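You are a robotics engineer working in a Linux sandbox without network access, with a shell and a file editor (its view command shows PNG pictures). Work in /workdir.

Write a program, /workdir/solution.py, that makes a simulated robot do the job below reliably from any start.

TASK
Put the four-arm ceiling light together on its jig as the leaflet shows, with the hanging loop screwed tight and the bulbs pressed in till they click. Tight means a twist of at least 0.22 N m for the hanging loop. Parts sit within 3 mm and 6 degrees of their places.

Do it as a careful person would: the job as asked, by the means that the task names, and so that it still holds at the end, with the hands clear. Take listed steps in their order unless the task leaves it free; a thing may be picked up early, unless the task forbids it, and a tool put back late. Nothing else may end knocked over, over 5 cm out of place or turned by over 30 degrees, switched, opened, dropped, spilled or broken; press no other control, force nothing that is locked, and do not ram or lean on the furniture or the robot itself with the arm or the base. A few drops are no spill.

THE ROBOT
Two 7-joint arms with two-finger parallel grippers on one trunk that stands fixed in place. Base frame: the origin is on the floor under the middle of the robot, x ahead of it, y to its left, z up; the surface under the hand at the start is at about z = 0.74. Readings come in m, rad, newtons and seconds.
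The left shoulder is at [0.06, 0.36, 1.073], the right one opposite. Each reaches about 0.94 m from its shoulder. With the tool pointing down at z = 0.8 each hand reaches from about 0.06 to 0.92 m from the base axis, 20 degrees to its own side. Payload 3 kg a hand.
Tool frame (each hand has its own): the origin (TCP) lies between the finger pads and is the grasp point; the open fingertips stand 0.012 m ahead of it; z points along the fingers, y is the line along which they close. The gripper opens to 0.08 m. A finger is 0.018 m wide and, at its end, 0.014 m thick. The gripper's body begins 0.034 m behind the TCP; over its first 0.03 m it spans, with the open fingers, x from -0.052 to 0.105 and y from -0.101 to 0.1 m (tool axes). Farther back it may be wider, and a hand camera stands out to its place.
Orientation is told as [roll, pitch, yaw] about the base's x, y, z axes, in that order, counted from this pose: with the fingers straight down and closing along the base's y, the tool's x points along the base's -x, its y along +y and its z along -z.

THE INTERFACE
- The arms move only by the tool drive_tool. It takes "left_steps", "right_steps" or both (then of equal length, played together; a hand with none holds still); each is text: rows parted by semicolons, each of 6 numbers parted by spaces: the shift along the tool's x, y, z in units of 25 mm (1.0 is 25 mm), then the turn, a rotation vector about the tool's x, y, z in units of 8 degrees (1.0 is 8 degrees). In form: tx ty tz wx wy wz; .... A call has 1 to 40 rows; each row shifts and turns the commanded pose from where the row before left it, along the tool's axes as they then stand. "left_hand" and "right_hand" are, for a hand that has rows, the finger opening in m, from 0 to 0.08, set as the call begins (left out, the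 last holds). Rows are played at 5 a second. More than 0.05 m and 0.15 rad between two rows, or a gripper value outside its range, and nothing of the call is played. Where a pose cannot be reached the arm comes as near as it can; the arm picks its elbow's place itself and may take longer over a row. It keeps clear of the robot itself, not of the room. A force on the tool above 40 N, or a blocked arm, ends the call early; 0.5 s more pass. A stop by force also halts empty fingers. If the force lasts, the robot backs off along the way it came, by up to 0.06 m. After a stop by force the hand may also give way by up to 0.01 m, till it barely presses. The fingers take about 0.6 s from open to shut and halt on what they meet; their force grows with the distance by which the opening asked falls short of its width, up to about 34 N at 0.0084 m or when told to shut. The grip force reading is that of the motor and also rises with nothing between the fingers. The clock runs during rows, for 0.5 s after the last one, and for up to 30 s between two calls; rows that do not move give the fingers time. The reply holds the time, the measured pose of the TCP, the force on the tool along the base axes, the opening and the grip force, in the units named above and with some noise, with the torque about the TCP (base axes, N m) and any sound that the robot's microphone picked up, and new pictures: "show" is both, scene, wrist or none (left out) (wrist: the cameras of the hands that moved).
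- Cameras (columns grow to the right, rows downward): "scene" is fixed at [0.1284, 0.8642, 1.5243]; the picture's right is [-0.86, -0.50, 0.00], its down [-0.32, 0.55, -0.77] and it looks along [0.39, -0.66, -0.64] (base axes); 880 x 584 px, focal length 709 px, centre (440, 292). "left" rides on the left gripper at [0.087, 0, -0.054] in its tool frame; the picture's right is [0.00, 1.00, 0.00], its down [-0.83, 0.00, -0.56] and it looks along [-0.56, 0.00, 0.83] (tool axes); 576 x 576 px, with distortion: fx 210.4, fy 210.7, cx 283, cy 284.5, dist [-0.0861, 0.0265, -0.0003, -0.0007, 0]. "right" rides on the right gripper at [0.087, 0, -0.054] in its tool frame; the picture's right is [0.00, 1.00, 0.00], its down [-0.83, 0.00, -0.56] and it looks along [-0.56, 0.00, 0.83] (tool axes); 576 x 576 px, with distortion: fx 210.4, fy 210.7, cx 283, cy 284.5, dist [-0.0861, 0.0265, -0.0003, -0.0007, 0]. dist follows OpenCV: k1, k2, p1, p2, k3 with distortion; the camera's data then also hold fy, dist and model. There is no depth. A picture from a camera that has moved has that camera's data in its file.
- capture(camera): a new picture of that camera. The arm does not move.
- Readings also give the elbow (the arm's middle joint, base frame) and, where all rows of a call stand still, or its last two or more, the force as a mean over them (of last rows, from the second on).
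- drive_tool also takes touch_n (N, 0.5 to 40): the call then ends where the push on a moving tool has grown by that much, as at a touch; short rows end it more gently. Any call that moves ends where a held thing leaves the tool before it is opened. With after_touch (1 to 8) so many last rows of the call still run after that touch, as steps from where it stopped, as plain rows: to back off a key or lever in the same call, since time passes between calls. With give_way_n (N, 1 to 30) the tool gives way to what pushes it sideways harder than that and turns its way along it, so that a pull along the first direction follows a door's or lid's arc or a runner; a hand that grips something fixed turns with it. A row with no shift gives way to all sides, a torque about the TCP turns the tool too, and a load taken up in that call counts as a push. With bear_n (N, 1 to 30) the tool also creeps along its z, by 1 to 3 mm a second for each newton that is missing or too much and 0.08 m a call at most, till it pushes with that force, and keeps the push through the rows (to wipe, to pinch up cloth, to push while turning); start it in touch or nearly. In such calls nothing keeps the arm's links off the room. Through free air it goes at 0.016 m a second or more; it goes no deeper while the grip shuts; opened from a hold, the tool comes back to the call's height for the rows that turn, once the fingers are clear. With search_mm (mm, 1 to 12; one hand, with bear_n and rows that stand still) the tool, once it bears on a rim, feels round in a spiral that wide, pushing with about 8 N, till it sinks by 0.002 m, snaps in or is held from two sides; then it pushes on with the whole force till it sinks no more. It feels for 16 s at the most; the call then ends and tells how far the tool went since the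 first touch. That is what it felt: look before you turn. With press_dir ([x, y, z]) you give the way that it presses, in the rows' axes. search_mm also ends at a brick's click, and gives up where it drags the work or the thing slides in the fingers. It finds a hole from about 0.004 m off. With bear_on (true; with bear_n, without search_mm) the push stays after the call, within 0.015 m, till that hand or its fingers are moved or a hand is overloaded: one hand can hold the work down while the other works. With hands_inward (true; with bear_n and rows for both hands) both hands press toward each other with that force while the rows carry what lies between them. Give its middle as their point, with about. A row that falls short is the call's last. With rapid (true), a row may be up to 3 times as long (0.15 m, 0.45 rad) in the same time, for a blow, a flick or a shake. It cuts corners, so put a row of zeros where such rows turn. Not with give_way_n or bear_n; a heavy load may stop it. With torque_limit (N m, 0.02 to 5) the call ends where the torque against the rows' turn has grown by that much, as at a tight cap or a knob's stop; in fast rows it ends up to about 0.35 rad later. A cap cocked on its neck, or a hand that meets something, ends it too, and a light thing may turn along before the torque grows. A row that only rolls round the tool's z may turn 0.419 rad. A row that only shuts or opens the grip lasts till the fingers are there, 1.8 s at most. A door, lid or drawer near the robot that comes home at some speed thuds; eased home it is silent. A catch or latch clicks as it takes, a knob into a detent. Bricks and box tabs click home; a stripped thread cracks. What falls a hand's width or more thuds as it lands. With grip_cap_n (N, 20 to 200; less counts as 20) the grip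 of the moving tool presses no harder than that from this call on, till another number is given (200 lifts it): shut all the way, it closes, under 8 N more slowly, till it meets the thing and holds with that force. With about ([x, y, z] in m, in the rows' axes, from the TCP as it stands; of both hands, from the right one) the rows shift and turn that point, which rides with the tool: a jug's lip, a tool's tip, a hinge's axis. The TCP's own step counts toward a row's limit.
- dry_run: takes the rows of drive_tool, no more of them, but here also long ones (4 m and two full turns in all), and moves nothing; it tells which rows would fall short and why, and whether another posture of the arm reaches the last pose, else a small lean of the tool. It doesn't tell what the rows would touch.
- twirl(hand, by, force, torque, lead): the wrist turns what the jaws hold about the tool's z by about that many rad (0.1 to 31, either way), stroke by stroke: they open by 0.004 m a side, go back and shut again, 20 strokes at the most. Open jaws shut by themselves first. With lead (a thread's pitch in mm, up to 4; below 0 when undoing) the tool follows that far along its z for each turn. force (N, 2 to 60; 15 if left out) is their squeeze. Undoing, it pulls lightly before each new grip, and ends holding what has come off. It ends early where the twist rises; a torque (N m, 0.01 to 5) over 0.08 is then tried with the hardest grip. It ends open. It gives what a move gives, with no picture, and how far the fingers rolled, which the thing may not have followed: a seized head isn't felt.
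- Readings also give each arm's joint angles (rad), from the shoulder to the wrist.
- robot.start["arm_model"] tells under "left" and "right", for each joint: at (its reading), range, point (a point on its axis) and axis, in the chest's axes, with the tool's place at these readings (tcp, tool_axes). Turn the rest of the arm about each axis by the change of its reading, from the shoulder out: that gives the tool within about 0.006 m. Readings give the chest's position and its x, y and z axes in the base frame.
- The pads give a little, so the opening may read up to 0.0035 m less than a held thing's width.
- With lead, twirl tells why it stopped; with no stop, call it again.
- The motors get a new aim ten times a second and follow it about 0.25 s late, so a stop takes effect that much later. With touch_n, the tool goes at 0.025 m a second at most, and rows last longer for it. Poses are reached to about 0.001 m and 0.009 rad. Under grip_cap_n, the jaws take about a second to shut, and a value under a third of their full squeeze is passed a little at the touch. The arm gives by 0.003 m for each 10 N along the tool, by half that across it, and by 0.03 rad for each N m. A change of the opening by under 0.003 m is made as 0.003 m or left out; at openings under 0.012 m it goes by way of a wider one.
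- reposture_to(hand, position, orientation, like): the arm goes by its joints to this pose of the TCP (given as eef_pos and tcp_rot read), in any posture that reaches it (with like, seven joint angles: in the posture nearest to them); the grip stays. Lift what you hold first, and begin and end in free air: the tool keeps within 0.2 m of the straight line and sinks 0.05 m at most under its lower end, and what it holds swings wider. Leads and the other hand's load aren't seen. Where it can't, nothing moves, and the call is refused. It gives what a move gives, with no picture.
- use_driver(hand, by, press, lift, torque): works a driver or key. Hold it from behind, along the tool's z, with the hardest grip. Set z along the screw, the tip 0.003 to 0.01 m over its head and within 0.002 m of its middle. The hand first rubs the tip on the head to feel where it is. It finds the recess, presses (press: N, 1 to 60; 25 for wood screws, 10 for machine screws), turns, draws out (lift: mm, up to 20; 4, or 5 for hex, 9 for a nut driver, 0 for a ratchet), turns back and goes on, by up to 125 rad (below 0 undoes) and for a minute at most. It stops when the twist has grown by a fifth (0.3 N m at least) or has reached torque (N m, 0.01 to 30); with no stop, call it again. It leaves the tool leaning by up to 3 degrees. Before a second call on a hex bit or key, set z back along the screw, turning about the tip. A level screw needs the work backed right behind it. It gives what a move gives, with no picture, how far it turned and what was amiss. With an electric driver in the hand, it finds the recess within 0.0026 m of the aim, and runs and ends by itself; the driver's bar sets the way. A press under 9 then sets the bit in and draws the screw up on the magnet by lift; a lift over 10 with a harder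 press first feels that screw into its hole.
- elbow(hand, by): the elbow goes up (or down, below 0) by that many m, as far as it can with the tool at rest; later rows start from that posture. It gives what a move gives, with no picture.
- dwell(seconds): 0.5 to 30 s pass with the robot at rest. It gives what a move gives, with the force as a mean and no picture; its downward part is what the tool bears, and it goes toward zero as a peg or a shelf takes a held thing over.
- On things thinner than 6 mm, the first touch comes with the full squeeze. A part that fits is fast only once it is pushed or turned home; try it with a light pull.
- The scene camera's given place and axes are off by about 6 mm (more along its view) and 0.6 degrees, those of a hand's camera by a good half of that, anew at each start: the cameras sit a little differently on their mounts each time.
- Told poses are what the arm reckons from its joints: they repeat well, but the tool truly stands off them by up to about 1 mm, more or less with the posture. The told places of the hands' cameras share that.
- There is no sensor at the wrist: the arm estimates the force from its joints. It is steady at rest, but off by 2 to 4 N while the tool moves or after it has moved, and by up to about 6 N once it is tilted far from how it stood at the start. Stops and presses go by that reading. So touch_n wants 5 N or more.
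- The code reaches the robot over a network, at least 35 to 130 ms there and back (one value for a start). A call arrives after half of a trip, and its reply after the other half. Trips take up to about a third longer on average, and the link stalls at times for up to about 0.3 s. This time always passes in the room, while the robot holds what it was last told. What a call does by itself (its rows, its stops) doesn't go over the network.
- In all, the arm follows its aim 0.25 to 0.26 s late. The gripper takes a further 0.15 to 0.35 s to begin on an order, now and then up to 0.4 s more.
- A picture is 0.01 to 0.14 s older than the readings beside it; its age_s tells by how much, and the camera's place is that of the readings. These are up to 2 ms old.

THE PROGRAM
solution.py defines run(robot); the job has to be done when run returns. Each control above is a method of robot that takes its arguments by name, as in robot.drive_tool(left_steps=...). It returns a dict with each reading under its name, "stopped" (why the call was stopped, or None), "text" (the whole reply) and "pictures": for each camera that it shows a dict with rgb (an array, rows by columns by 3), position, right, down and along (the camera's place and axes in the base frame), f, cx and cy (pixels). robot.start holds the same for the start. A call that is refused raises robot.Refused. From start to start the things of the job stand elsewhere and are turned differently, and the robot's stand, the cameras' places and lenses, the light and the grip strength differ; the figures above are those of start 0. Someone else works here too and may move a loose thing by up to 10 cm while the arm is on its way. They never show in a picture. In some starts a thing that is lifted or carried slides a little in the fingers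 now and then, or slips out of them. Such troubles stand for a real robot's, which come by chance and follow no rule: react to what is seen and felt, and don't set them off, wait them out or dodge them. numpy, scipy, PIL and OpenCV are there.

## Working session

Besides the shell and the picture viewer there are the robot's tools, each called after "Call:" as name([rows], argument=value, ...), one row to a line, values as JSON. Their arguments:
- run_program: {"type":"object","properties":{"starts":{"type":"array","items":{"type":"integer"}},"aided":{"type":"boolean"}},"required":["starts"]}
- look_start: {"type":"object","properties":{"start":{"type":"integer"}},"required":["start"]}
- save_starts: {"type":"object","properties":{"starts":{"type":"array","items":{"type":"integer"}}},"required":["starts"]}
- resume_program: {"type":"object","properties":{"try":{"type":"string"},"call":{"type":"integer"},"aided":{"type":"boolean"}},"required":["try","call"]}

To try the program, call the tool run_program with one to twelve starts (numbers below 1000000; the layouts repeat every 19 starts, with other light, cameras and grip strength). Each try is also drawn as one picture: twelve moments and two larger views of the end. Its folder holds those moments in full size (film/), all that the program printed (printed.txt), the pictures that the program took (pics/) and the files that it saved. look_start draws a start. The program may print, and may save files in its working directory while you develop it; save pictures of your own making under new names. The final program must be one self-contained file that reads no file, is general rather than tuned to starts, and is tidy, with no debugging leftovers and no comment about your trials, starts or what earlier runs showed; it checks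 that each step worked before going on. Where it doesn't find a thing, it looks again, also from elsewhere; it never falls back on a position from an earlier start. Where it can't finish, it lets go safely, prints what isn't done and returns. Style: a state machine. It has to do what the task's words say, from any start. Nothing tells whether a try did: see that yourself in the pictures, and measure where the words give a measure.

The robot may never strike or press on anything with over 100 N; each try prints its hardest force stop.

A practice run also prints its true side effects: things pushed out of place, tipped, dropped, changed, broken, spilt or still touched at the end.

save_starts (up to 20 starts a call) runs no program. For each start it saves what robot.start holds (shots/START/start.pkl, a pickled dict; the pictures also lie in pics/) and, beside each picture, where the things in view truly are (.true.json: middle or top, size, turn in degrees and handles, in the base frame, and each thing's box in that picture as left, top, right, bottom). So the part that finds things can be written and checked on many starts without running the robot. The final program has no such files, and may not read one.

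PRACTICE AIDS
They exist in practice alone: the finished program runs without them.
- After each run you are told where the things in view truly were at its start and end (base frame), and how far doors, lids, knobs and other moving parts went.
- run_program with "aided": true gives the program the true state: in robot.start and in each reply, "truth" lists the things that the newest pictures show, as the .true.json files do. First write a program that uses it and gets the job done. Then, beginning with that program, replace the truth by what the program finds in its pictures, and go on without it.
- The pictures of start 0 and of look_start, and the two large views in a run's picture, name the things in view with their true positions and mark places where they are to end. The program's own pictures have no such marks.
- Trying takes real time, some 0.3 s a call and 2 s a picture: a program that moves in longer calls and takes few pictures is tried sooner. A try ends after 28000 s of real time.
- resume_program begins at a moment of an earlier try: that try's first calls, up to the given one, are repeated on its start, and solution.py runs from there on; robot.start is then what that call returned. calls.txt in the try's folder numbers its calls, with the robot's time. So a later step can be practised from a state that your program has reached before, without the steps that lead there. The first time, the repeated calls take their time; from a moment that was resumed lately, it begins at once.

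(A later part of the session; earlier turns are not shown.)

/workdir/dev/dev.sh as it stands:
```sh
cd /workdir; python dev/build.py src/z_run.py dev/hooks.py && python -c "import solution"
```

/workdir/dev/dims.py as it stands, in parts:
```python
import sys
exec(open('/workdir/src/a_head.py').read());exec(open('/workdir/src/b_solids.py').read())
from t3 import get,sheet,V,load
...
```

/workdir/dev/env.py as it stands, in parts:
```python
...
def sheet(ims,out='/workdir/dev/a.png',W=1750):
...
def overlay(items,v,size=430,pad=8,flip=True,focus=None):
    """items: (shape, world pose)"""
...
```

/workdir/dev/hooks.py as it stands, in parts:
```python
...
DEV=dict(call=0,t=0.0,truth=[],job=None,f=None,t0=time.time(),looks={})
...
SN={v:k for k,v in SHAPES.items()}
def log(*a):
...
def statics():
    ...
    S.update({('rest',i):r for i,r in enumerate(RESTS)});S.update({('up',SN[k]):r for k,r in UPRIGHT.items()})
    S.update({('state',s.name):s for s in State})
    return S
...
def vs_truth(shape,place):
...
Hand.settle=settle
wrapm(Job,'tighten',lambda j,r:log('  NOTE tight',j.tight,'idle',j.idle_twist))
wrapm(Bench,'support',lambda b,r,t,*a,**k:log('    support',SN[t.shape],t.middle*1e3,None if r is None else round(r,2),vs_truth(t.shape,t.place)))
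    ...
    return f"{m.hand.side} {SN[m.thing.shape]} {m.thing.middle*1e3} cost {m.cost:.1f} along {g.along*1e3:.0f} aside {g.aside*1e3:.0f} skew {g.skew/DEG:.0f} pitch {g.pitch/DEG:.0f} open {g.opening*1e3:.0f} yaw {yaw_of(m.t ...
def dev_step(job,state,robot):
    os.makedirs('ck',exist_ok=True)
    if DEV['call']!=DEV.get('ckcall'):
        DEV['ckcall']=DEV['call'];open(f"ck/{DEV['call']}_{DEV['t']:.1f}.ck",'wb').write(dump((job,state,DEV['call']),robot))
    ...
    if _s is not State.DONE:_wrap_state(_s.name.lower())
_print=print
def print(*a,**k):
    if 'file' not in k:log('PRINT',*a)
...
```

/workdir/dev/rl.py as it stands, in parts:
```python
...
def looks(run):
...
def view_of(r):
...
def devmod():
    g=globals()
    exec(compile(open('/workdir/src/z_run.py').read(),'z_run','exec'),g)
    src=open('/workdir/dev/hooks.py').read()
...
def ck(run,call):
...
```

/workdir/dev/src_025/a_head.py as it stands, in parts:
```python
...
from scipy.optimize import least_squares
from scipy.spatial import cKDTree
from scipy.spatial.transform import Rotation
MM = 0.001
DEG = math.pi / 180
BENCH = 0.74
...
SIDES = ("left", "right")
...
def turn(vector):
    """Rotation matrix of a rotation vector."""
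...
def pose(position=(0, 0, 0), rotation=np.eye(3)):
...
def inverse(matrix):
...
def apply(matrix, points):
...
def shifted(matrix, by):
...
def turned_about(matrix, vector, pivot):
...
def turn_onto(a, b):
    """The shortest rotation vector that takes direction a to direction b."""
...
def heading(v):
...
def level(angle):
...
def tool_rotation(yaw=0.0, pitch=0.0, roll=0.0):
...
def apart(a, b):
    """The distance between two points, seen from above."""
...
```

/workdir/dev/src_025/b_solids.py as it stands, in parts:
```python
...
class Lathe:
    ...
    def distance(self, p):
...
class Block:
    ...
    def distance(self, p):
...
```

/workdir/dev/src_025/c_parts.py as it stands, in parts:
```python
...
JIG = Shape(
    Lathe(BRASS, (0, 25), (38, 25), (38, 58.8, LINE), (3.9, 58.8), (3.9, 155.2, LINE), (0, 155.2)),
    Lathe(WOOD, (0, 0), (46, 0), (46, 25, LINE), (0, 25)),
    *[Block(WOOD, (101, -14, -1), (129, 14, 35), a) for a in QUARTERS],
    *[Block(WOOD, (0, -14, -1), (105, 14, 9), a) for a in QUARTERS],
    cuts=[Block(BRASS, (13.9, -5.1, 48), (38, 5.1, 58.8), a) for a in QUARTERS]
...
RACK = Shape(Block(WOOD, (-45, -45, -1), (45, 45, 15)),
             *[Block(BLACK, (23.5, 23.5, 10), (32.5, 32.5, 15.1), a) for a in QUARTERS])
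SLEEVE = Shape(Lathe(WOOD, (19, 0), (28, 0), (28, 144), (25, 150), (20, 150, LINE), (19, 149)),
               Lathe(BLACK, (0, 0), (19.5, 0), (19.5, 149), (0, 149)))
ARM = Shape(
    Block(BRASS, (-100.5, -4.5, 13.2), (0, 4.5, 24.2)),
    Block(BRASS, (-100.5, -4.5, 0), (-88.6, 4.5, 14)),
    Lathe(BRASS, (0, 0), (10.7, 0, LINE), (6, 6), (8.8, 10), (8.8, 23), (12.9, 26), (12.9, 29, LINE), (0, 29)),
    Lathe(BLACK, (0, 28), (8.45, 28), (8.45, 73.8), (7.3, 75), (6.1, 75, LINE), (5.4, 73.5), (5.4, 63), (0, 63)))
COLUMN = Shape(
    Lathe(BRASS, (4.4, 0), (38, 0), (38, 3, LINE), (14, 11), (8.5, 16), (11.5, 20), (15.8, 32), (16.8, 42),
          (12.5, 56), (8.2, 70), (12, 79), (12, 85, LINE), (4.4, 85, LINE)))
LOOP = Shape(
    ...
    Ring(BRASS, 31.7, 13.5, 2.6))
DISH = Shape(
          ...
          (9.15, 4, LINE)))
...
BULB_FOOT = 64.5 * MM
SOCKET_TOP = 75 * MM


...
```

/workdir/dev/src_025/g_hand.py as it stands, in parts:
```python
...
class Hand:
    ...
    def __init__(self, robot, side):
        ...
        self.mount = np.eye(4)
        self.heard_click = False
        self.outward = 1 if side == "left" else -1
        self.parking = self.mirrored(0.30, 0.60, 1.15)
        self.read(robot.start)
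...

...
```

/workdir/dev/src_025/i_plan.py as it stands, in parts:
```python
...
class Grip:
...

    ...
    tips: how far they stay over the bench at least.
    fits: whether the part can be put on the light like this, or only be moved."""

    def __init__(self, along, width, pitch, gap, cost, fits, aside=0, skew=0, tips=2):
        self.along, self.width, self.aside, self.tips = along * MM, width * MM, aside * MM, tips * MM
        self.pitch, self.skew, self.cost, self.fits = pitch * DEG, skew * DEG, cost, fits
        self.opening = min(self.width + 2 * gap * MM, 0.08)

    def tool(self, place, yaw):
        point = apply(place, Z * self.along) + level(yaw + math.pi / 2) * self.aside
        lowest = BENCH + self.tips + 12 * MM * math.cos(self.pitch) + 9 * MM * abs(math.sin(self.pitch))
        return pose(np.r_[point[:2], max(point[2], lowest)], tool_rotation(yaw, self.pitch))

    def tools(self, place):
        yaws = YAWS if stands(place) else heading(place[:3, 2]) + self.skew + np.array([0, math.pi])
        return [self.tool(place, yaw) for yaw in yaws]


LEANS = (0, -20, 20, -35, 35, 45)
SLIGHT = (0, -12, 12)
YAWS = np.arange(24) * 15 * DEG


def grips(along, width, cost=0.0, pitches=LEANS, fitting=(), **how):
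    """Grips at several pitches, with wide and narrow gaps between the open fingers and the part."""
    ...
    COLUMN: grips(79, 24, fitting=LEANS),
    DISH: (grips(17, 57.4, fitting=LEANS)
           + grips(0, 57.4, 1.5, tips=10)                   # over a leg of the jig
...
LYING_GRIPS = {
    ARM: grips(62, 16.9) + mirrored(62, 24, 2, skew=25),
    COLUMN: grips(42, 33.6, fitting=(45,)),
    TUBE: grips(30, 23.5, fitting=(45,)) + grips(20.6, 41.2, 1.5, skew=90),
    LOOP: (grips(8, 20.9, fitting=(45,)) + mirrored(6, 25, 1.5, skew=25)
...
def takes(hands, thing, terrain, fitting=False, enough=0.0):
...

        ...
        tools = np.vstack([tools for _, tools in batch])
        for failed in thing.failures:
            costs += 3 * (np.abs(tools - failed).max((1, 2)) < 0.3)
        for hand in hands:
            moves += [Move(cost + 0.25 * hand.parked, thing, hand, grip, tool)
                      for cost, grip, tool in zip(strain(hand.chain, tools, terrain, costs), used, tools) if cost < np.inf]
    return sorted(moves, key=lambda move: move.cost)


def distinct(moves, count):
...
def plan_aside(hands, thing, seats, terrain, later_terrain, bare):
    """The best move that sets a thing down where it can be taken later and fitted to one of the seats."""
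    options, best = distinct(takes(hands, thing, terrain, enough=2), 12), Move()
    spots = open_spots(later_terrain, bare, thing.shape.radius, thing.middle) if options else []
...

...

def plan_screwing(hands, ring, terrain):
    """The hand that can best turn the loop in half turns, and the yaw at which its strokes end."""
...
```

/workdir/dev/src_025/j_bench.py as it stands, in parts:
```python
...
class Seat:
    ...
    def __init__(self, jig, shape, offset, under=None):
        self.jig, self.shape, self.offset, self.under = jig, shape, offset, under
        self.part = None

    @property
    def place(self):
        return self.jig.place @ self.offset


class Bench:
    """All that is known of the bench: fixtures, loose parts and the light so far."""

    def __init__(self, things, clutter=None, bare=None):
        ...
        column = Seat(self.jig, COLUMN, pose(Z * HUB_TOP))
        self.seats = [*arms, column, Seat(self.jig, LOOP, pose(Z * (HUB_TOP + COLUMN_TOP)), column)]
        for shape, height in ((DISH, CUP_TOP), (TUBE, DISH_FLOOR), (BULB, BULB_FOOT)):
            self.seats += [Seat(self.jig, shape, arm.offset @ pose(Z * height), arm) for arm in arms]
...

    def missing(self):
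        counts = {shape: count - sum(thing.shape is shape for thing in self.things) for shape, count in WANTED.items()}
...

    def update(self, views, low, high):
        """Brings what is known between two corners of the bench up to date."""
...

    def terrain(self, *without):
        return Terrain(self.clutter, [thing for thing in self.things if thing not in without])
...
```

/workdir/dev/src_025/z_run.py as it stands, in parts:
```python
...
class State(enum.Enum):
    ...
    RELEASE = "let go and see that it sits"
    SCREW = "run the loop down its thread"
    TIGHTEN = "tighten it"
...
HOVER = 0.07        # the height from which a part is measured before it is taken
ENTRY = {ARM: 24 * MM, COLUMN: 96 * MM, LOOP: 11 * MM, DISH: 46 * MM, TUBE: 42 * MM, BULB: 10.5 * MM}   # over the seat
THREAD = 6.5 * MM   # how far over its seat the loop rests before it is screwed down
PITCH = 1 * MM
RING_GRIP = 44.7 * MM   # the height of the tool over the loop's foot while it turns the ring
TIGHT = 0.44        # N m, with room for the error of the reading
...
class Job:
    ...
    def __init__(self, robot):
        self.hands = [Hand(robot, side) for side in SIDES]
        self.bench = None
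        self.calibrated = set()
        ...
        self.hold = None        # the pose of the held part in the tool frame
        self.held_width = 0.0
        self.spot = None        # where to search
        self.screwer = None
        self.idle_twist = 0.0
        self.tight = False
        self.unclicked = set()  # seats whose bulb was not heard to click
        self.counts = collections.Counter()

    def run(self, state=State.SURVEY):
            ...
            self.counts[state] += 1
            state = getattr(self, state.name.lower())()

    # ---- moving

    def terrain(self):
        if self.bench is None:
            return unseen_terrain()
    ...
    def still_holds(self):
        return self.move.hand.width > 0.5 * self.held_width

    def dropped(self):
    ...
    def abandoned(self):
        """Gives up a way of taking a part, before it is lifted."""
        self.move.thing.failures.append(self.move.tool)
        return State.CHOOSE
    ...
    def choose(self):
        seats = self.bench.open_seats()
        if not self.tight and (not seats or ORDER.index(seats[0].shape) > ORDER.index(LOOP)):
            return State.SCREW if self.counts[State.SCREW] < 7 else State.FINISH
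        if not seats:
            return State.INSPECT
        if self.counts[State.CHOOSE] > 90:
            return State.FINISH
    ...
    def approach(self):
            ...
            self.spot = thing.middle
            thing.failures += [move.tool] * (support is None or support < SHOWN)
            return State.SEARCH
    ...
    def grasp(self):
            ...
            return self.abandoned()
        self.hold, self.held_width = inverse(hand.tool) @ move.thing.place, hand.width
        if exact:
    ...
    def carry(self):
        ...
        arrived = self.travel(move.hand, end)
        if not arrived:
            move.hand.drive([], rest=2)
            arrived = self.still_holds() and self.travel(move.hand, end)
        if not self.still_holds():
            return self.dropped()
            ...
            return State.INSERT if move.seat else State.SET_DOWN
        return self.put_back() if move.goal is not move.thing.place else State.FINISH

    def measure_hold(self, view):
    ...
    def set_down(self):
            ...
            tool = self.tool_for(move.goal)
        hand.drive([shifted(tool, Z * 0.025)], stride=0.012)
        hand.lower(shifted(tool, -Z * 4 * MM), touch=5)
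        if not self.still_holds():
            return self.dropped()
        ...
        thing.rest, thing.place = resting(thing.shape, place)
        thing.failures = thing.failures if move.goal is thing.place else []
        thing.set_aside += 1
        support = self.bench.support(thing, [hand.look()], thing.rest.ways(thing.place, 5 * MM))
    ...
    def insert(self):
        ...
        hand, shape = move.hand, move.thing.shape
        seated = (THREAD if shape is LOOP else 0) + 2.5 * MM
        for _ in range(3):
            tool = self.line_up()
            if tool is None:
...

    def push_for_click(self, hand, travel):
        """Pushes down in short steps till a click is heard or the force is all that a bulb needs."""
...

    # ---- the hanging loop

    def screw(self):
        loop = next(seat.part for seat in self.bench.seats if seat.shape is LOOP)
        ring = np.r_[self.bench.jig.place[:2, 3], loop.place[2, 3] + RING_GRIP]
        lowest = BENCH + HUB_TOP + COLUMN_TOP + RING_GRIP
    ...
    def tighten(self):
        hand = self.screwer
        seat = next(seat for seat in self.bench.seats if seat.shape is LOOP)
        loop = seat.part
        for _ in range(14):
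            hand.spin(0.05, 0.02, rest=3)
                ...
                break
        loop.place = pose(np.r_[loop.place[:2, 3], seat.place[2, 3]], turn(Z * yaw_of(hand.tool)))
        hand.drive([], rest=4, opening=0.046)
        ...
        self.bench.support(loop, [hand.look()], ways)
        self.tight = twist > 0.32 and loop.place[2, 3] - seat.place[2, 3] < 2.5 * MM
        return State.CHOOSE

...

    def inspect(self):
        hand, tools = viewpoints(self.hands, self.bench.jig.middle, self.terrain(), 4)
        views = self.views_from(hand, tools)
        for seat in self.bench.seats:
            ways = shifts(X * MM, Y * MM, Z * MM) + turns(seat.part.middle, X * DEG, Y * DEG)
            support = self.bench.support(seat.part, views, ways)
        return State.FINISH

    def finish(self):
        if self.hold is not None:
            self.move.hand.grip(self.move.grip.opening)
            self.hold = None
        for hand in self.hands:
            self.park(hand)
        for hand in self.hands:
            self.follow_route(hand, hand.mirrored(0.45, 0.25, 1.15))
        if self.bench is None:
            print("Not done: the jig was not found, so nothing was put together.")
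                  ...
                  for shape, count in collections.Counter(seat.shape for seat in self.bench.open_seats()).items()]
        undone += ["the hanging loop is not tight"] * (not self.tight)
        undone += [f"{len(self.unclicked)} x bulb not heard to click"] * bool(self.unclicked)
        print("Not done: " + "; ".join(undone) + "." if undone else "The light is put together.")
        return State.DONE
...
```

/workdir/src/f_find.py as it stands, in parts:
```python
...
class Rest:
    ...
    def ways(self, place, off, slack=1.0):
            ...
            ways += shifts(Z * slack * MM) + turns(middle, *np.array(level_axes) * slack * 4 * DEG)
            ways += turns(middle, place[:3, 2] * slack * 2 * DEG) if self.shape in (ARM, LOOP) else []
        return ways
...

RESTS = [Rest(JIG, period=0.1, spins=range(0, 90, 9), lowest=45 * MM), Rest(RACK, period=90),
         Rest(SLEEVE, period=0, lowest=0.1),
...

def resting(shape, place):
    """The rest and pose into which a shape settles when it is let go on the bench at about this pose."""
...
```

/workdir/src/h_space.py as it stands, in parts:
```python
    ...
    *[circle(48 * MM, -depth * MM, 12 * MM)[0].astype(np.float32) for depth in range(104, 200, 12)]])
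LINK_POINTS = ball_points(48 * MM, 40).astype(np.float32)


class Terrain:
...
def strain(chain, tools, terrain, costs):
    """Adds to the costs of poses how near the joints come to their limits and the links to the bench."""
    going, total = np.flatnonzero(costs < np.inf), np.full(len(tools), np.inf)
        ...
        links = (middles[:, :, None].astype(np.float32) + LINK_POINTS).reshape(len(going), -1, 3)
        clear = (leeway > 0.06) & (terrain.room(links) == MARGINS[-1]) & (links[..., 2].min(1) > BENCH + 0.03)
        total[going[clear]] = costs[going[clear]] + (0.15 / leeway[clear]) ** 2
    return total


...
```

```bash
cd /workdir; cat > dev/ed.py <<'E'
def sub(f,a,b,n=1):
    s=open('/workdir/src/'+f).read();assert s.count(a)>=1,(f,a);assert n==0 or s.count(a)==n,(f,a,s.count(a));open('/workdir/src/'+f,'w').write(s.replace(a,b))
def between_(f,a,b,new):
    s=open('/workdir/src/'+f).read();i=s.index(a);j=s.index(b,i) if b else len(s);open('/workdir/src/'+f,'w').write(s[:i]+new+s[j:])
E
python - <<'E'
exec(open('dev/ed.py').read())
# ---- finder
between_('f_find.py','RESTS = [Rest(JIG','def resting(','''def tumbled_poses(views, shape, spot, known):
    """Poses in any attitude near a spot that suit the colours of a shape, each with its score."""
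    colours, reach = np.unique(shape.colours), 1.5 * shape.radius + 12 * MM
    corner = np.r_[spot[:2] - reach, BENCH + GRID / 2]
    layers = agreement(views, [view.free_depth(known, colours) for view in views], corner[:2], spot[:2] + reach,
                       np.arange(GRID / 2, spot[2] - BENCH + reach, GRID), GRID)
    hull = np.stack([mean + (1.8 / (weights + 0.02))[..., None] for mean, weights in layers], 2) / 255
    hull, probes = np.pad(hull, [(1, 1)] * 3 + [(0, 0)]), volume_probes(shape)
    rim = shape.points[ConvexHull(shape.points).vertices][::4] - shape.middle

    def scores(rotations, middles):
        def mean(colour, points):
            cells = (points @ rotations.transpose(0, 2, 1) + middles[:, None] - corner) / GRID + 1.5
            cells = np.clip(cells.astype(int), 0, np.array(hull.shape[:3]) - 1)
            return hull[cells[..., 0], cells[..., 1], cells[..., 2], colour].mean(1)

        lowest = (rotations[:, 2] @ rim.T).min(1) + middles[:, 2] - BENCH
        fits = [mean(colour, inside) - 0.7 * mean(colour, outside) for colour, inside, outside in probes]
        return (np.min(fits, 0) + np.mean(fits, 0)) / 2 - 60 * np.maximum(-lowest, 0) - 6 * np.clip(lowest, 0, 0.01)

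    chance = np.random.default_rng(0)
    rotations = Rotation.random(5000, random_state=0).as_matrix()
    anchors = chance.choice(probes[0][1], len(rotations))
    middles = spot + 5 * MM * chance.standard_normal((len(rotations), 3)) - np.einsum("nij,nj->ni", rotations, anchors)
    best = np.argsort(-scores(rotations, middles))[:40]
    for scatter in (1, 0.8, 0.6, 0.4, 0.3, 0.2):
        steps = scatter * chance.standard_normal((40, 50, 6)) * (np.arange(50) > 0)[:, None]
        swings = Rotation.from_rotvec(steps[..., :3].reshape(-1, 3) * 15 * DEG).as_matrix()
        rotations = swings @ np.repeat(rotations[best], 50, 0)
        middles = np.repeat(middles[best], 50, 0) + steps[..., 3:].reshape(-1, 3) * 4 * MM
        score = scores(rotations, middles)
        best = score.reshape(40, 50).argmax(1) + 50 * np.arange(40)
    return [(pose(middles[k] - rotations[k] @ shape.middle, rotations[k]), score[k]) for k in best]


@functools.lru_cache
def volume_probes(shape):
    """For each colour of a shape, points about its middle that should have it and points that should not."""
    points = shape.middle + np.random.default_rng(0).uniform(-1, 1, (200000, 3)) * (shape.radius + 9 * MM)
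    away, probes = shape.distance(points), []
    for colour in np.unique(shape.colours):
        near = np.min([solid.distance(points) for solid in shape.solids if solid.colour == colour], 0)
        inside, outside = points[(near < -0.5 * MM) & (near > -4 * MM)], points[(away > 4 * MM) & (near < 9 * MM)]
        probes.append((colour, inside[:90] - shape.middle, outside[:110] - shape.middle))
    return probes


def blotches(views, shape, low, high, known):
    """Points in space that stand out in the main colour of a shape, beside the known things."""
    colours, heights = np.unique(shape.colours), np.arange(5, 165, 10) * MM
    layers = agreement(views, [view.free_depth(known, colours) for view in views], low, high, heights, GRID)
    contrast = np.array([blur(mean[..., colours[0]], 1.3) - blur(mean[..., colours[0]], 12) for mean, _ in layers])
    top = contrast.max(0)
    peaks = np.argwhere((top == ndimage.maximum_filter(top, 15)) & (top > 60))
    return [np.r_[low + cell * GRID, BENCH + heights[contrast[:, cell[0], cell[1]].argmax()]]
            for cell in sorted(peaks, key=lambda cell: -top[tuple(cell)])]


def find_tumbled(views, shape, low, high, known):
    """Looks for a part that has fallen and may lie on or lean against anything.  Returns it or None."""
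    matches = []
    for spot in blotches(views, shape, low, high, known)[:10]:
        matches += tumbled_poses(best_views(views, spot, 6), shape, spot, known)
    tried, found = [], []
    for place, score in sorted(matches, key=lambda match: -match[1]):
        place = right_way_up(shape, place)
        axes = [1, 2] if shape is ARM else [2]
        if score < 0.2 or len(tried) == 14:
            break
        if all(np.abs(place - other)[:3, axes].max() > 0.3 or apart(place[:3, 3], other[:3, 3]) > 0.012 for other in tried):
            tried.append(place)
            thing = Thing(TUMBLED[shape], place)
            if verified(thing, views, known) and not any(thing.overlaps(other, 0.3) for other in known):
                found.append(thing)
    return max(found, key=lambda thing: thing.score, default=None)


def right_way_up(shape, place):
    """The same pose, with the higher end of a tube as its top."""
    flipped = shape is TUBE and place[2, 2] < 0
    return turned_about(place, place[:3, 0] * math.pi * flipped, apply(place, shape.middle))


RESTS = [Rest(JIG, period=0.1, spins=range(0, 90, 9), lowest=45 * MM), Rest(RACK, period=90),
         Rest(SLEEVE, period=0, lowest=0.1),
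         Rest(ARM), Rest(COLUMN, period=0), Rest(LOOP, 103, spins=range(0, 360, 30)), Rest(DISH, period=0),
         Rest(BULB, 93, spins=(0, 180)), Rest(TUBE, period=0, lowest=35 * MM),
         Rest(LOOP, 87, spins=range(0, 360, 30), slack=2), Rest(BULB, 90, spins=(0, 180), slack=3),
         Rest(ARM, 90, 4.8), Rest(ARM, -90, -4.8), Rest(COLUMN, 107.5), Rest(TUBE, 90, period=180)]
UPRIGHT = {shape: Rest(shape, period=360 * (shape in (ARM, LOOP))) for shape in (ARM, COLUMN, LOOP, DISH, TUBE, BULB)}
TUMBLED = {shape: Rest(shape, 90, slack=2) for shape in UPRIGHT}


''')
sub('a_head.py','import cKDTree','import ConvexHull, cKDTree')
sub('f_find.py','''            ways += turns(middle, place[:3, 2] * slack * 2 * DEG) if''','''            ways += turns(middle, place[:3, 2] * slack ** 2 * 2 * DEG) if''')
# ---- hands
sub('g_hand.py','''        self.heard_click = False
        self.outward''','''        self.heard_click = False
        self.failures = []      # poses at which it tried in vain to take something
        self.outward''')
sub('h_space.py','''        clear = (leeway > 0.06) & (terrain.room(links) == MARGINS[-1]) & (links[..., 2].min(1) > BENCH + 0.03)
''','''        clear = (leeway > 0.06) & (terrain.room(links) == MARGINS[-1]) & (links[..., 2].min(1) > BENCH + 0.03)
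        for point in OTHER_ARM * [1, -np.sign(chain.points[0, 1]), 1]:
            clear &= np.linalg.norm(middles - point, axis=-1).min(1) > 0.29
''')
sub('h_space.py','''LINK_POINTS = ball_points(48 * MM, 40).astype(np.float32)
''','''LINK_POINTS = ball_points(48 * MM, 40).astype(np.float32)
OTHER_ARM = np.array([(0.06, 0.36, 1.073), (0.30, 0.60, 1.25)])     # its shoulder and its parked hand
''')
sub('h_space.py','how near the joints come to their limits and the links to the bench.','how near the joints come to their limits, and rules out those where a link is in the way.')
# ---- planning
between_('i_plan.py','    def tool(self, place, yaw):','LEANS = ','''    def tool(self, place, yaw):
        rotation = tool_rotation(yaw, self.pitch)
        if stands(place):
            rotation = turn(turn_onto(Z, place[:3, 2])) @ rotation
        point = apply(place, Z * self.along) + rotation[:, 1] * self.aside
        lowest = BENCH + self.tips - (finger_sections(self.opening)[:, 0] @ rotation[2]).min()
        return pose(np.r_[point[:2], max(point[2], lowest)], rotation)

    def tools(self, place):
        if stands(place) and not self.flat:
            return [self.tool(place, yaw) for yaw in YAWS]
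        yaw = heading(place[:3, 0 if stands(place) else 2]) + self.skew
        return [self.tool(place, yaw), self.tool(place, yaw + math.pi)]


''')
sub('i_plan.py','''    fits: whether''','''    flat: whether they must close square to the plane of a standing part.
    fits: whether''')
sub('i_plan.py','aside=0, skew=0, tips=2):\n        self.along','aside=0, skew=0, tips=2, flat=False):\n        self.along')
sub('i_plan.py','self.pitch, self.skew, self.cost, self.fits = pitch * DEG, skew * DEG, cost, fits','self.pitch, self.skew, self.cost, self.fits, self.flat = pitch * DEG, skew * DEG, cost, fits, flat')
sub('i_plan.py','''    DISH: (grips(17,''','''    LOOP: grips(40, 6, fitting=LEANS, flat=True),
    DISH: (grips(17,''')
sub('i_plan.py','ARM: grips(62, 16.9) + mirrored','ARM: grips(62, 16.9, fitting=(45,)) + mirrored')
sub('i_plan.py','''    TUBE: grips(30, 23.5''','''    DISH: grips(10, 57.4, fitting=(45,)),
    TUBE: grips(30, 23.5''')
sub('i_plan.py','''        for failed in thing.failures:
            costs += 3 * (np.abs(tools - failed).max((1, 2)) < 0.3)
        for hand in hands:
            moves += [Move(cost + 0.25 * hand.parked, thing, hand, grip, tool)
                      for cost, grip, tool in zip(strain(hand.chain, tools, terrain, costs), used, tools) if cost < np.inf]
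''','''        for hand in hands:
            totals = strain(hand.chain, tools, terrain, costs + 0.25 * hand.parked)
            for failed in hand.failures:
                totals += 3 * (np.abs(tools - failed) < [0.3, 0.3, 0.3, 0.015]).all((1, 2))
            moves += [Move(cost, thing, hand, grip, tool) for cost, grip, tool in zip(totals, used, tools) if cost < np.inf]
''')
sub('i_plan.py','''    options, best = distinct(takes(hands, thing, terrain, enough=2), 12), Move()''','''    options, best = distinct(takes(hands, thing, terrain, enough=2), 16), Move()''')
sub('i_plan.py','''def plan_screwing(hands''','''def plan_pushing(hands, point, terrain):
    """The hand that can best press straight down on a point with the tip of one shut finger, and its pose."""
    tools = np.array([pose(point + Z * 12 * MM + level(yaw + math.pi / 2) * 7 * MM, tool_rotation(yaw)) for yaw in YAWS])
    costs = np.array([strain(hand.chain, tools, terrain, crowding(tools, terrain) + hand.parked) for hand in hands])
    which, best = np.unravel_index(costs.argmin(), costs.shape)
    return hands[which], tools[best]


def plan_screwing(hands''')
sub('c_parts.py','SOCKET_TOP = 75 * MM\n','BULB_TIP = 58.5 * MM        # over its own foot\nTHREAD = 6.5 * MM           # how far over its seat the loop rests before it is screwed down\nPITCH = 1 * MM\n')
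sub('z_run.py','''THREAD = 6.5 * MM   # how far over its seat the loop rests before it is screwed down
PITCH = 1 * MM
''','')
# ---- bench
between_('j_bench.py','    def update(self, views, low, high):','    def terrain(self','''    def sits(self, thing, seat, place, views):
        """Whether the views show a part at its place on a seat.  If so, the seat is taken."""
        place = shifted(place, Z * THREAD * (thing.shape is LOOP))
        ways = shifts(X * 0.6 * MM, Y * 0.6 * MM, Z * 2 * MM) + turns(place[:3, 3], X * DEG, Y * DEG)
        ways += turns(place[:3, 3], Z * (8 if thing.shape is LOOP else 0.5) * DEG)
        thing.rest, thing.place = UPRIGHT[thing.shape], place
        support = self.support(thing, views, ways)
        if support is not None and support > SHOWN and np.linalg.norm((thing.place - place)[:3, 3]) < 3 * MM:
            seat.part = thing
        return seat.part is thing

    def update(self, views, low, high):
        """Brings what is known between two corners of the bench up to date."""
        def within(point):
            return np.all((low < point[:2]) & (point[:2] < high))

        self.recheck(views, [thing for thing in self.loose(*ORDER, RACK, SLEEVE) if within(thing.middle)])
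        found = find(views, self.missing(), low, high, self.things)
        self.things += found
        for shape in self.missing_parts():
            while shape in self.missing() and (thing := find_tumbled(views, shape, low, high, self.things)):
                self.things.append(thing)
                found.append(thing)
        for thing in found:
            self.adopt(thing, views)

    def adopt(self, thing, views):
        """Takes a newly found thing off the map of clutter, and gives it the seat that it sits on, if any."""
        if self.clutter is not None:
            footprint = np.zeros(self.clutter.shape, np.uint8)
            footprint.reshape(-1)[cells_of(apply(thing.place, thing.shape.points))] = 1
            self.clutter = np.where(cv2.dilate(footprint, disc(6)) > 0, 0, self.clutter)
        for seat in self.open_seats(thing.shape):
            rest, place = thing.rest, thing.place
            if stands(place) and np.linalg.norm((place - seat.place)[:3, 3]) < 0.012:
                if not self.sits(thing, seat, seat.turned_like(seat.place, place), best_views(views, thing.middle, 3)):
                    thing.rest, thing.place = rest, place

''')
sub('j_bench.py','''        return self.jig.place @ self.offset
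''','''        return self.jig.place @ self.offset

    def turned_like(self, place, other):
        """A place of this seat with the heading of another pose, where the seat leaves that free."""
        return place if self.shape is ARM else pose(place[:3, 3], turn(Z * heading(other[:3, 0])))
''')
# ---- run
sub('z_run.py','''        return self.move.hand.width > 0.5 * self.held_width
''','''        hand = self.move.hand
        if hand.stopped and "left the tool" in hand.stopped:
            hand.drive([], rest=4)
        return hand.width > 0.8 * MM
''')
sub('z_run.py','''        self.held_width = 0.0
''','')
sub('z_run.py','self.hold, self.held_width = inverse(hand.tool) @ move.thing.place, hand.width','self.hold = inverse(hand.tool) @ move.thing.place')
sub('z_run.py','self.move.thing.failures.append(self.move.tool)','self.move.hand.failures.append(self.move.tool)',2)
sub('z_run.py','thing.failures += [move.tool] *','hand.failures += [move.tool] *')
sub('z_run.py','''        thing.failures = thing.failures if move.goal is thing.place else []
''','')
sub('z_run.py','''        if not arrived:
            move.hand.drive([], rest=2)
            arrived = self.still_holds() and self.travel(move.hand, end)
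''','''        if not arrived and self.still_holds():
            arrived = self.travel(move.hand, end)
''')
sub('z_run.py','''        return self.put_back() if move.goal is not move.thing.place else State.FINISH
''','''        if move.goal is not move.thing.place:
            return self.put_back()
        move.goal = move.hand.tool @ self.hold
        move.goal[2, 3] -= apply(move.goal, move.thing.shape.points)[:, 2].min() - BENCH
        return State.SET_DOWN
''')
sub('z_run.py','''        hand.drive([shifted(tool, Z * 0.025)], stride=0.012)
        hand.lower(shifted(tool, -Z * 4 * MM), touch=5)
''','''        hand.drive([pose(np.r_[tool[:2, 3], hand.aim[2, 3]], tool[:3, :3])], stride=0.012)
        hand.lower(shifted(tool, -Z * 4 * MM), touch=5)
''')
sub('z_run.py','''        seated = (THREAD if shape is LOOP else 0) + 2.5 * MM
''','''        seated = (THREAD if shape is LOOP else 0) + 2.5 * MM
        hand.heard_click = False
''')
between_('z_run.py','    def push_for_click','    # ---- the hanging loop','''    def push_for_click(self, hand, seat):
        """Pushes down in short steps till a click is heard or the force is all that a bulb can need."""
        for _ in range(10):
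            if hand.heard_click or hand.force[2] > 31:
                break
            if not hand.drive([shifted(hand.aim, -Z * 2 * MM)], stride=0.002, rest=2):
                break
        hand.drive([hand.tool], stride=0.004)
        seat.fast = hand.heard_click

    def press(self):
        self.push_for_click(self.move.hand, self.move.seat)
        return State.RELEASE

    def release(self):
        move = self.move
        hand, thing, seat = move.hand, move.thing, move.seat
        place, self.hold = hand.tool @ self.hold, None
        hand.grip(move.grip.opening)
        hand.rise(0.045)
        view = hand.look()
        goal = self.measure_seat(seat, [view], [(thing.shape, seat.place)])
        if self.bench.sits(thing, seat, seat.turned_like(move.goal if goal is None else goal, place), [view]):
            return State.CHOOSE
        print(f"The {NAMES[thing.shape]} is not seen on its seat.")
        self.spot = thing.middle
        self.bench.forget(thing)
        return State.SEARCH

    def push_home(self):
        seat = min(self.bench.unclicked(), key=lambda seat: self.counts[seat])
        self.counts[seat] += 1
        hand, tool = plan_pushing(self.hands, apply(seat.part.place, Z * BULB_TIP), self.bench.terrain(seat.part))
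        if not self.travel(hand, shifted(tool, Z * 0.03), 0):
            return State.CHOOSE
        hand.heard_click = False
        if abs(hand.lower(shifted(tool, -Z * 5 * MM)) - 5 * MM) < 4 * MM:
            self.push_for_click(hand, seat)
        hand.rise(0.05)
        return State.CHOOSE

''')
sub('z_run.py','''    SCREW = "run''','''    PUSH_HOME = "press a bulb that has not clicked yet with a fingertip"
    SCREW = "run''')
sub('z_run.py','''        self.unclicked = set()  # seats whose bulb was not heard to click
''','')
sub('z_run.py','''        if not seats:
            return State.INSPECT
''','''        if any(self.counts[seat] < 3 for seat in self.bench.unclicked()):
            return State.PUSH_HOME
        if not seats:
            return State.INSPECT
''')
sub('z_run.py','''        undone += [f"{len(self.unclicked)} x bulb not heard to click"] * bool(self.unclicked)
''','''        undone += ["a bulb was not heard to click"] * len(self.bench.unclicked())
''')
sub('j_bench.py','''        self.part = None

''','''        self.part = None
        self.fast = False   # whether its bulb has clicked

''')
sub('j_bench.py','''    def missing(self):''','''    def unclicked(self):
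        return [seat for seat in self.seats if seat.shape is BULB and seat.part and not seat.fast]

    def missing(self):''')
E
cat > dev/u2.py <<'E'
exec(open('/workdir/dev/rl.py').read())
L=looks('025_start4');job,state,c=ck('025_start4',54)
for cs in ((57,59,61),(57,59,61,64,67,70)):
    views=[view_of(L[c]) for c in cs]
    known=job.bench.things
    low,high=job.spot[:2]-.17,job.spot[:2]+.17
    t0=time.time();print([p*1e3 for p in blotches(views,LOOP,low,high,known)],time.time()-t0)
    t=find_tumbled(views,LOOP,low,high,known);print(t and (t.middle*1e3,t.score,t.place[:3,:3].round(2)),time.time()-t0)
if t:sheet([overlay([(LOOP,t.place)],v,280,12) for v in views])
E
python dev/u2.py
```

```text
[array([625.8, 209.6, 745. ]), array([676.8, 224.6, 845. ]), array([556.8, 377.6, 885. ]), array([718.8, 221.6, 765. ]), array([538.8,  92.6, 815. ]), array([556.8,  68.6, 775. ]), array([661.8, 299.6, 885. ]), array([595.8, 287.6, 875. ]), array([568.8, 137.6, 885. ]), array([775.8, 242.6, 785. ]), array([595.8, 122.6, 865. ]), array([532.8, 188.6, 885. ]), array([718.8,  59.6, 755. ]), array([661.8,  92.6, 805. ]), array([520.8, 125.6, 865. ]), array([772.8,  56.6, 805. ]), array([595.8,  95.6, 745. ])] 0.2221355438232422
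(array([629.9, 195.2, 750.6]), 0.52760455637432, array([[ 0.9,  0.5,  0. ],
       [ 0.1,  0. , -1. ],
       [-0.5,  0.9, -0. ]])) 4.973696947097778
[array([625.8, 209.6, 745. ]), array([694.8, 347.6, 895. ]), array([463.8, 287.6, 885. ]), array([535.8,  74.6, 895. ]), array([718.8, 221.6, 765. ]), array([658.8, 152.6, 815. ]), array([760.8,  71.6, 875. ]), array([736.8,  65.6, 885. ]), array([709.8,  56.6, 895. ]), array([688.8, 230.6, 875. ]), array([766.8, 323.6, 865. ]), array([775.8, 242.6, 785. ]), array([595.8, 287.6, 875. ]), array([637.8, 113.6, 875. ]), array([547.8, 353.6, 895. ]), array([667.8, 269.6, 835. ]), array([595.8,  95.6, 745. ]), array([553.8, 215.6, 765. ]), array([538.8, 191.6, 875. ]), array([775.8, 296.6, 835. ]), array([508.8, 143.6, 895. ]), array([673.8,  98.6, 855. ]), array([556.8, 380.6, 885. ]), array([604.8, 146.6, 755. ]), array([568.8, 137.6, 885. ])] 0.48692846298217773
(array([630.5, 195.2, 751.3]), 0.5063170763436342, array([[ 0.9,  0.4,  0.1],
       [ 0.1,  0. , -1. ],
       [-0.4,  0.9,  0. ]])) 7.753153085708618
```

View /workdir/dev/a.png

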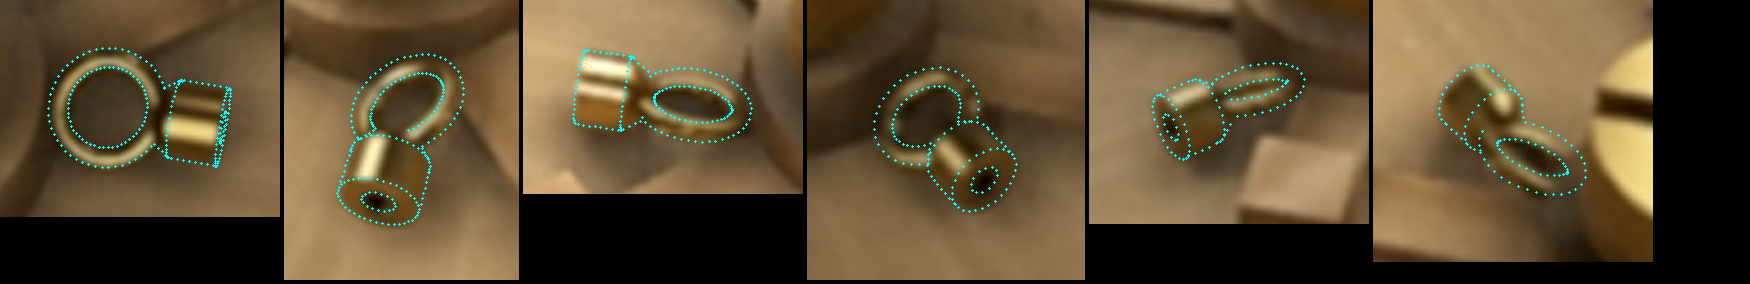

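```bash
cd /workdir; python - <<'E'
exec(open('dev/ed.py').read())
sub('f_find.py','''    contrast = np.array([blur(mean[..., colours[0]], 1.3) - blur(mean[..., colours[0]], 12) for mean, _ in layers])
''','''    maps = [mean[..., colours[0]] * weights ** 2 / (weights ** 2 + 1) for mean, weights in layers]
    contrast = np.array([blur(layer, 1.3) - blur(layer, 12) for layer in maps])
''')
sub('f_find.py','(top > 60))','(top > 45))')
sub('j_bench.py','''        self.seats = [*arms, column, Seat(self.jig, LOOP, pose(Z * (HUB_TOP + COLUMN_TOP)), column)]
''','''        self.loop_seat = Seat(self.jig, LOOP, pose(Z * (HUB_TOP + COLUMN_TOP + THREAD)), column)
        self.seats = [*arms, column, self.loop_seat]
''')
sub('j_bench.py','self.fast = False   # whether its bulb has clicked','self.fast = False   # whether its bulb has clicked, or its loop is tight')
sub('j_bench.py','''        place = shifted(place, Z * THREAD * (thing.shape is LOOP))
''','')
sub('j_bench.py','''        if support is not None and support > SHOWN and np.linalg.norm((thing.place - place)[:3, 3]) < 3 * MM:
            seat.part = thing
        return seat.part is thing
''','''        if support is None or support < SHOWN or np.linalg.norm((thing.place - place)[:3, 3]) > 3 * MM:
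            return False
        seat.part = thing
        return True
''')
sub('z_run.py','LOOP: 11 * MM','LOOP: 4.5 * MM')
sub('z_run.py','''        seated = (THREAD if shape is LOOP else 0) + 2.5 * MM
        hand.heard_click = False
''','''        seated, hand.heard_click = 2.5 * MM, False
''')
sub('z_run.py','''        self.tight = False
''','''        self.doubtful = []      # seats whose part the last look did not show in its place
''')
sub('z_run.py','if not self.tight and (not seats or','if not self.bench.loop_seat.fast and (not seats or')
sub('z_run.py','self.counts[State.CHOOSE] > 90','self.counts[State.CHOOSE] > 120')
sub('z_run.py','''        loop = next(seat.part for seat in self.bench.seats if seat.shape is LOOP)
''','''        loop = self.bench.loop_seat.part
''')
sub('z_run.py','''        hand = self.screwer
        seat = next(seat for seat in self.bench.seats if seat.shape is LOOP)
        loop = seat.part
''','''        hand, seat = self.screwer, self.bench.loop_seat
        loop, home = seat.part, seat.place[2, 3] - THREAD
''')
sub('z_run.py','np.r_[loop.place[:2, 3], seat.place[2, 3]], turn(Z * yaw_of','np.r_[loop.place[:2, 3], home], turn(Z * yaw_of')
sub('z_run.py','''        self.tight = twist > 0.32 and loop.place[2, 3] - seat.place[2, 3] < 2.5 * MM
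''','''        if twist > 0.32 and loop.place[2, 3] - home < 2.5 * MM:
            seat.offset, seat.fast = shifted(seat.offset, -Z * THREAD), True
''')
between_('z_run.py','    def inspect(self):','        for hand in self.hands:\n            self.park(hand)\n        for hand','''    def inspect(self):
        jig = self.bench.jig
        hand, tools = viewpoints(self.hands, jig.middle, self.terrain(), 5)
        views = self.views_from(hand, tools)
        self.bench.support(jig, views, jig.rest.ways(jig.place, MM))
        self.doubtful = [seat for seat in self.bench.seats
                         if not self.bench.sits(seat.part, seat, seat.turned_like(seat.place, seat.part.place), views)]
        return State.FINISH

    def finish(self):
        if self.hold is not None:
            hand = self.move.hand
            hand.lower(pose(np.r_[hand.aim[:2, 3], BENCH + 0.012], hand.aim[:3, :3]), touch=5)
            hand.grip(self.move.grip.opening)
            self.hold = None
            hand.rise(HOVER)
''')
sub('z_run.py','''(not self.tight)
''','''(not self.bench.loop_seat.fast)
''')
sub('z_run.py','''        print("Not done: " + "; ".join''','''        undone += [f"a {NAMES[seat.shape]} is not seen in its place" for seat in self.doubtful]
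        print("Not done: " + "; ".join''')
sub('z_run.py','''        self.hands = [Hand(robot, side) for side in SIDES]
''','''        self.robot = robot
        self.hands = [Hand(robot, side) for side in SIDES]
''')
sub('z_run.py','''            state = getattr(self, state.name.lower())()
''','''            try:
                state = getattr(self, state.name.lower())()
            except self.robot.Refused as refusal:
                print(f"Not done: the robot refused a call in the step '{state.value}': {refusal}")
                state = State.DONE if state is State.FINISH else State.FINISH
''')
s=open('dev/hooks.py').read()
s=s.replace("j.tight,'idle'","j.bench.loop_seat.fast,'idle'")
s=s.replace("S.update({('state'","S.update({('tum',SN[k]):r for k,r in TUMBLED.items()})\n    S.update({('state'")
s=s.replace("def dev_step(job,state,robot):\n","def dev_step(job,state,robot):\n    DEV['job']=job\n")
s=s.replace("_print=print\n",'''FAULT=eval(open('/workdir/dev/faults.txt').read())
_drive=Hand.drive
def drive(h,path,stride=0.04,swing=0.13,**k):
    job=DEV['job']
    if FAULT and job.hold is not None and h is job.move.hand and stride==0.025 and DEV.get('rolled') is not job.move:
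        DEV['rolled']=job.move;rng=DEV.setdefault('rng',np.random.default_rng(int(abs(job.bench.jig.place[:2,3].sum())*1e6)+FAULT.get('seed',0)))
        name=SN[job.move.thing.shape];n=DEV.setdefault('drops',collections.Counter())
        poses=stepped([h.aim,*path],stride,swing)
        if rng.random()<FAULT.get(name,0) and n[name]<2 and len(poses)>8:
            n[name]+=1;m=rng.integers(2,min(len(poses)-4,16 if rng.random()<.75 else 999))
            if not _drive(h,poses[1:m],stride=0.026,swing=0.135):return False
            _drive(h,poses[m:m+3],stride=0.026,swing=0.135,opening=h.width+0.02)
            _drive(h,[],rest=2);_drive(h,[],rest=3,opening=0)
            log('PRINT injected drop',name,h.tool[:3,3]*1e3)
            h.stopped='the held thing left the tool';return False
    return _drive(h,path,stride,swing,**k)
Hand.drive=drive
_push=Job.push_for_click
def push(j,hand,seat):
    if FAULT.get('nopress') and j.hold is not None and j.counts[State.PRESS]%2:
        seat.fast=hand.heard_click;log('PRINT injected no press',seat.fast);return
    _push(j,hand,seat);log('    click',seat.fast,hand.force)
Job.push_for_click=push
_ft=find_tumbled
def find_tumbled(views,shape,*a):
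    c=time.process_time();t=_ft(views,shape,*a);log('NOTE tumbled',SN[shape],len(views),t and (t.middle*1e3,round(t.score,2),vs_truth(shape,t.place)),'cpu %.0f'%(time.process_time()-c));return t
_find=find
def find(views,wanted,low,high,known=()):
    r=_find(views,wanted,low,high,known)
    for t in r if known else []:log('NOTE found',SN[t.shape],t.middle*1e3,round(t.score,2),vs_truth(t.shape,t.place))
    return r
_print=print
''')
open('dev/hooks.py','w').write(s)
E
echo "dict(ARM=.3,COLUMN=.5,LOOP=.5,DISH=.3,TUBE=.3,BULB=.3,nopress=1)" > dev/faults.txt; sh dev/dev.sh; cat dev/both.sh; cat dev/t23.py | head -40; python dev/u2.py
```

```text
2332 lines
export OPENBLAS_NUM_THREADS=1; python $1 1 2 3 4 5 6 7 8 9 > /tmp/a.txt 2>&1 & python $1 10 11 12 13 14 15 16 17 18 19 >/tmp/b.txt 2>&1; wait; cat /tmp/a.txt /tmp/b.txt
exec(open('/workdir/dev/env.py').read())
cv2.setNumThreads(1)
class Fake:
    def __init__(s,st):s.start=st
def world(n):
    st=pickle.load(open(f'/workdir/shots/{n}/start.pkl','rb')) if os.path.exists(f'/workdir/shots/{n}/start.pkl') else survey(n)[0]
    hands=[Hand(Fake(st),s) for s in SIDES]
    known=[Thing(RESTS[k],P) for k,P in pickle.load(open(f'/workdir/dev/found{n}.pkl','rb'))]
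    return hands,Bench(known,*pickle.load(open(f'/workdir/dev/clutter{n}.pkl','rb')))
def tell(m):
    g=m.grip;plain=m.cost<3
    return f"{NAMES[m.thing.shape][-4:]}{'' if m.seat else '>'}"+('' if plain else f":{m.hand.side[0]}{g.pitch/DEG:.0f}a{g.along*1e3:.0f}"+(f"k{g.skew/DEG:.0f}" if g.skew else '')+(f"s{g.aside*1e3:.0f}" if g.aside else '')+(f"t{g.tips*1e3:.0f}" if g.tips!=.002 else '')+(f"g{(g.opening-g.width)*500:.0f}" if g.opening-g.width<.01 else '')+f":{m.cost:.1f}")
if __name__=='__main__':
  for n in map(int,sys.argv[1:]):
    hands,b=world(n);t0=time.process_time();out=[]
    for k in range(40):
        if not b.open_seats():break
        m=b.clearing_move(hands) or b.fitting_move(hands)
        if not m.thing:
            sh=b.open_seats()[0].shape;out.append('STUCK '+NAMES[sh]+str([(t.middle*1e3).round() for t in b.loose(sh)]))
            for s,t in zip(b.open_seats(sh),b.loose(sh)):s.part=t;t.place=s.place
            continue
        out.append(tell(m));m.thing.place=m.goal
        if m.seat:m.seat.part=m.thing
        else:m.thing.set_aside+=1
    print(n,'cpu',round(time.process_time()-t0),len(out),*out,flush=True)
[array([625.8, 209.6, 745. ]), array([676.8, 224.6, 845. ]), array([715.8, 221.6, 765. ]), array([775.8, 242.6, 785. ]), array([556.8,  68.6, 775. ]), array([556.8, 377.6, 885. ]), array([664.8,  89.6, 805. ]), array([685.8, 287.6, 865. ]), array([709.8,  65.6, 765. ]), array([631.8, 107.6, 835. ]), array([595.8, 122.6, 865. ]), array([772.8,  56.6, 805. ]), array([598.8, 275.6, 855. ]), array([568.8, 137.6, 885. ]), array([562.8, 182.6, 845. ]), array([613.8, 245.6, 805. ])] 0.2218334674835205
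(array([629.9, 195.2, 750.6]), 0.52760455637432, array([[ 0.9,  0.5,  0. ],
       [ 0.1,  0. , -1. ],
       [-0.5,  0.9, -0. ]])) 5.5979084968566895
[array([625.8, 209.6, 745. ]), array([718.8, 221.6, 765. ]), array([775.8, 242.6, 785. ]), array([595.8, 287.6, 875. ]), array([667.8, 269.6, 835. ]), array([559.8,  62.6, 765. ]), array([694.8, 347.6, 895. ]), array([676.8, 221.6, 845. ]), array([595.8,  95.6, 745. ]), array([463.8, 287.6, 885. ]), array([661.8, 155.6, 815. ]), array([715.8,  59.6, 765. ]), array([775.8, 296.6, 835. ]), array([547.8, 350.6, 895. ]), array([760.8,  71.6, 875. ]), array([673.8,  98.6, 855. ]), array([604.8, 146.6, 755. ]), array([559.8, 380.6, 885. ]), array([523.8, 119.6, 855. ]), array([553.8, 218.6, 765. ]), array([568.8, 137.6, 885. ]), array([556.8, 191.6, 895. ]), array([517.8, 293.6, 895. ])] 0.46424388885498047
(array([630.5, 195.2, 751.3]), 0.5063170763436342, array([[ 0.9,  0.4,  0.1],
       [ 0.1,  0. , -1. ],
       [-0.4,  0.9,  0. ]])) 7.768975496292114
```

```bash
cd /workdir; sh dev/both.sh dev/t23.py | cut -c1-60,200-420 | awk '{print $1,$2,$3,$4, /STUCK/?"STUCK":""}' | tr '\n' ';'; grep STUCK /tmp/a.txt /tmp/b.txt; cat > dev/u3.py <<'E'
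exec(open('/workdir/dev/rl.py').read())
for run,c in (('025_start4',208),('025_start7',149)):
    job,state,c=ck(run,c);print(state,c)
    for h in job.hands:h.failures=[]
    b=job.bench
    for k in range(3):
        t0=time.time();m=b.fitting_move(job.hands)
        if not m.thing:print('none');break
        g=m.grip;print(m.hand.side,SN[m.thing.shape],m.thing.middle*1e3,m.thing.place[2,:3],'cost %.1f'%m.cost,g.pitch/DEG,g.along,bool(m.seat),m.goal[:3,3]*1e3,m.goal[2,:3],time.time()-t0)
        if m.seat:break
        m.thing.place=m.goal;m.thing.set_aside+=1
E
python dev/u3.py
```

```text
1 cpu 16 24 ;2 cpu 20 23 ;3 cpu 19 24 ;4 cpu 13 21 ;5 cpu 19 23 ;6 cpu 13 21 ;7 cpu 19 23 ;8 cpu 27 26 ;9 cpu 16 23 ;10 cpu 17 23 ;11 cpu 17 24 ;12 cpu 19 23 ;13 cpu 25 26 ;14 cpu 17 25 ;15 cpu 16 22 ;16 cpu 15 22 ;17 cpu 20 22 ;18 cpu 13 20 ;19 cpu 21 23 ;State.CHOOSE 207
left ARM [693.  447.9 749.5] [0.1 1.  0. ] cost 1.5 45.0 0.062 False [563.5 349.3 752.9] [0.1 1.  0. ] 0.9820945262908936
left ARM [620.  360.  749.2] [0.1 1.  0. ] cost 0.9 45.0 0.062 True [731.7 211.4 775. ] [0. 0. 1.] 0.13169169425964355
State.CHOOSE 149
none
```

```bash
cd /workdir; cat > dev/u3.py <<'E'
exec(open('/workdir/dev/rl.py').read())
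job,state,c=ck('025_start7',149);L=looks('025_start7')
for h in job.hands:h.failures=[]
b=job.bench;t=[t for t in b.loose(ARM) if not stands(t.place)][0];print(t.place.round(3))
ter=b.terrain(t)
for g in LYING_GRIPS[ARM][:18:3]:
    tools=np.array(g.tools(t.place));cr=crowding(tools,ter,finger_points(g.opening))
    print(round(g.pitch/DEG),cr,ter.room(carried(tools,finger_points(g.opening))),[h.chain.solve(tools)[1].round(2) for h in job.hands])
ims=[overlay([(ARM,t.place)],view_of(L[c]),400,60) for c in (145,147,149)]
i,j=((t.middle[:2]-MAP_LOW)/CELL).astype(int);m=np.clip((b.terrain().top[i-70:i+70,j-90:j+90]-BENCH)*1500+40,0,255).astype(np.uint8)
ims.append(Image.fromarray(m[::-1,::-1]).convert('RGB').resize((540,420),0));sheet(ims,W=1800)
E
python dev/u3.py
```

```text
[[ 0.8  0.1  0.6  0.9]
 [-0.6 -0.1  0.8  0.3]
 [ 0.1 -1.  -0.   0.8]
 [ 0.   0.   0.   1. ]]
0 [inf inf] [0. 0.] [array([-1., -1.]), array([-1., -1.])]
-20 [4.6 inf] [0. 0.] [array([-1., -1.]), array([-1., -1.])]
20 [inf 4.6] [0. 0.] [array([-1., -1.]), array([-1., -1.])]
-35 [inf inf] [0. 0.] [array([-1., -1.]), array([-1., -1.])]
35 [inf 1.2] [0. 0.] [array([-1., -1.]), array([-1., -1.])]
45 [inf inf] [0. 0.] [array([-1., -1.]), array([-1., -1.])]
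```

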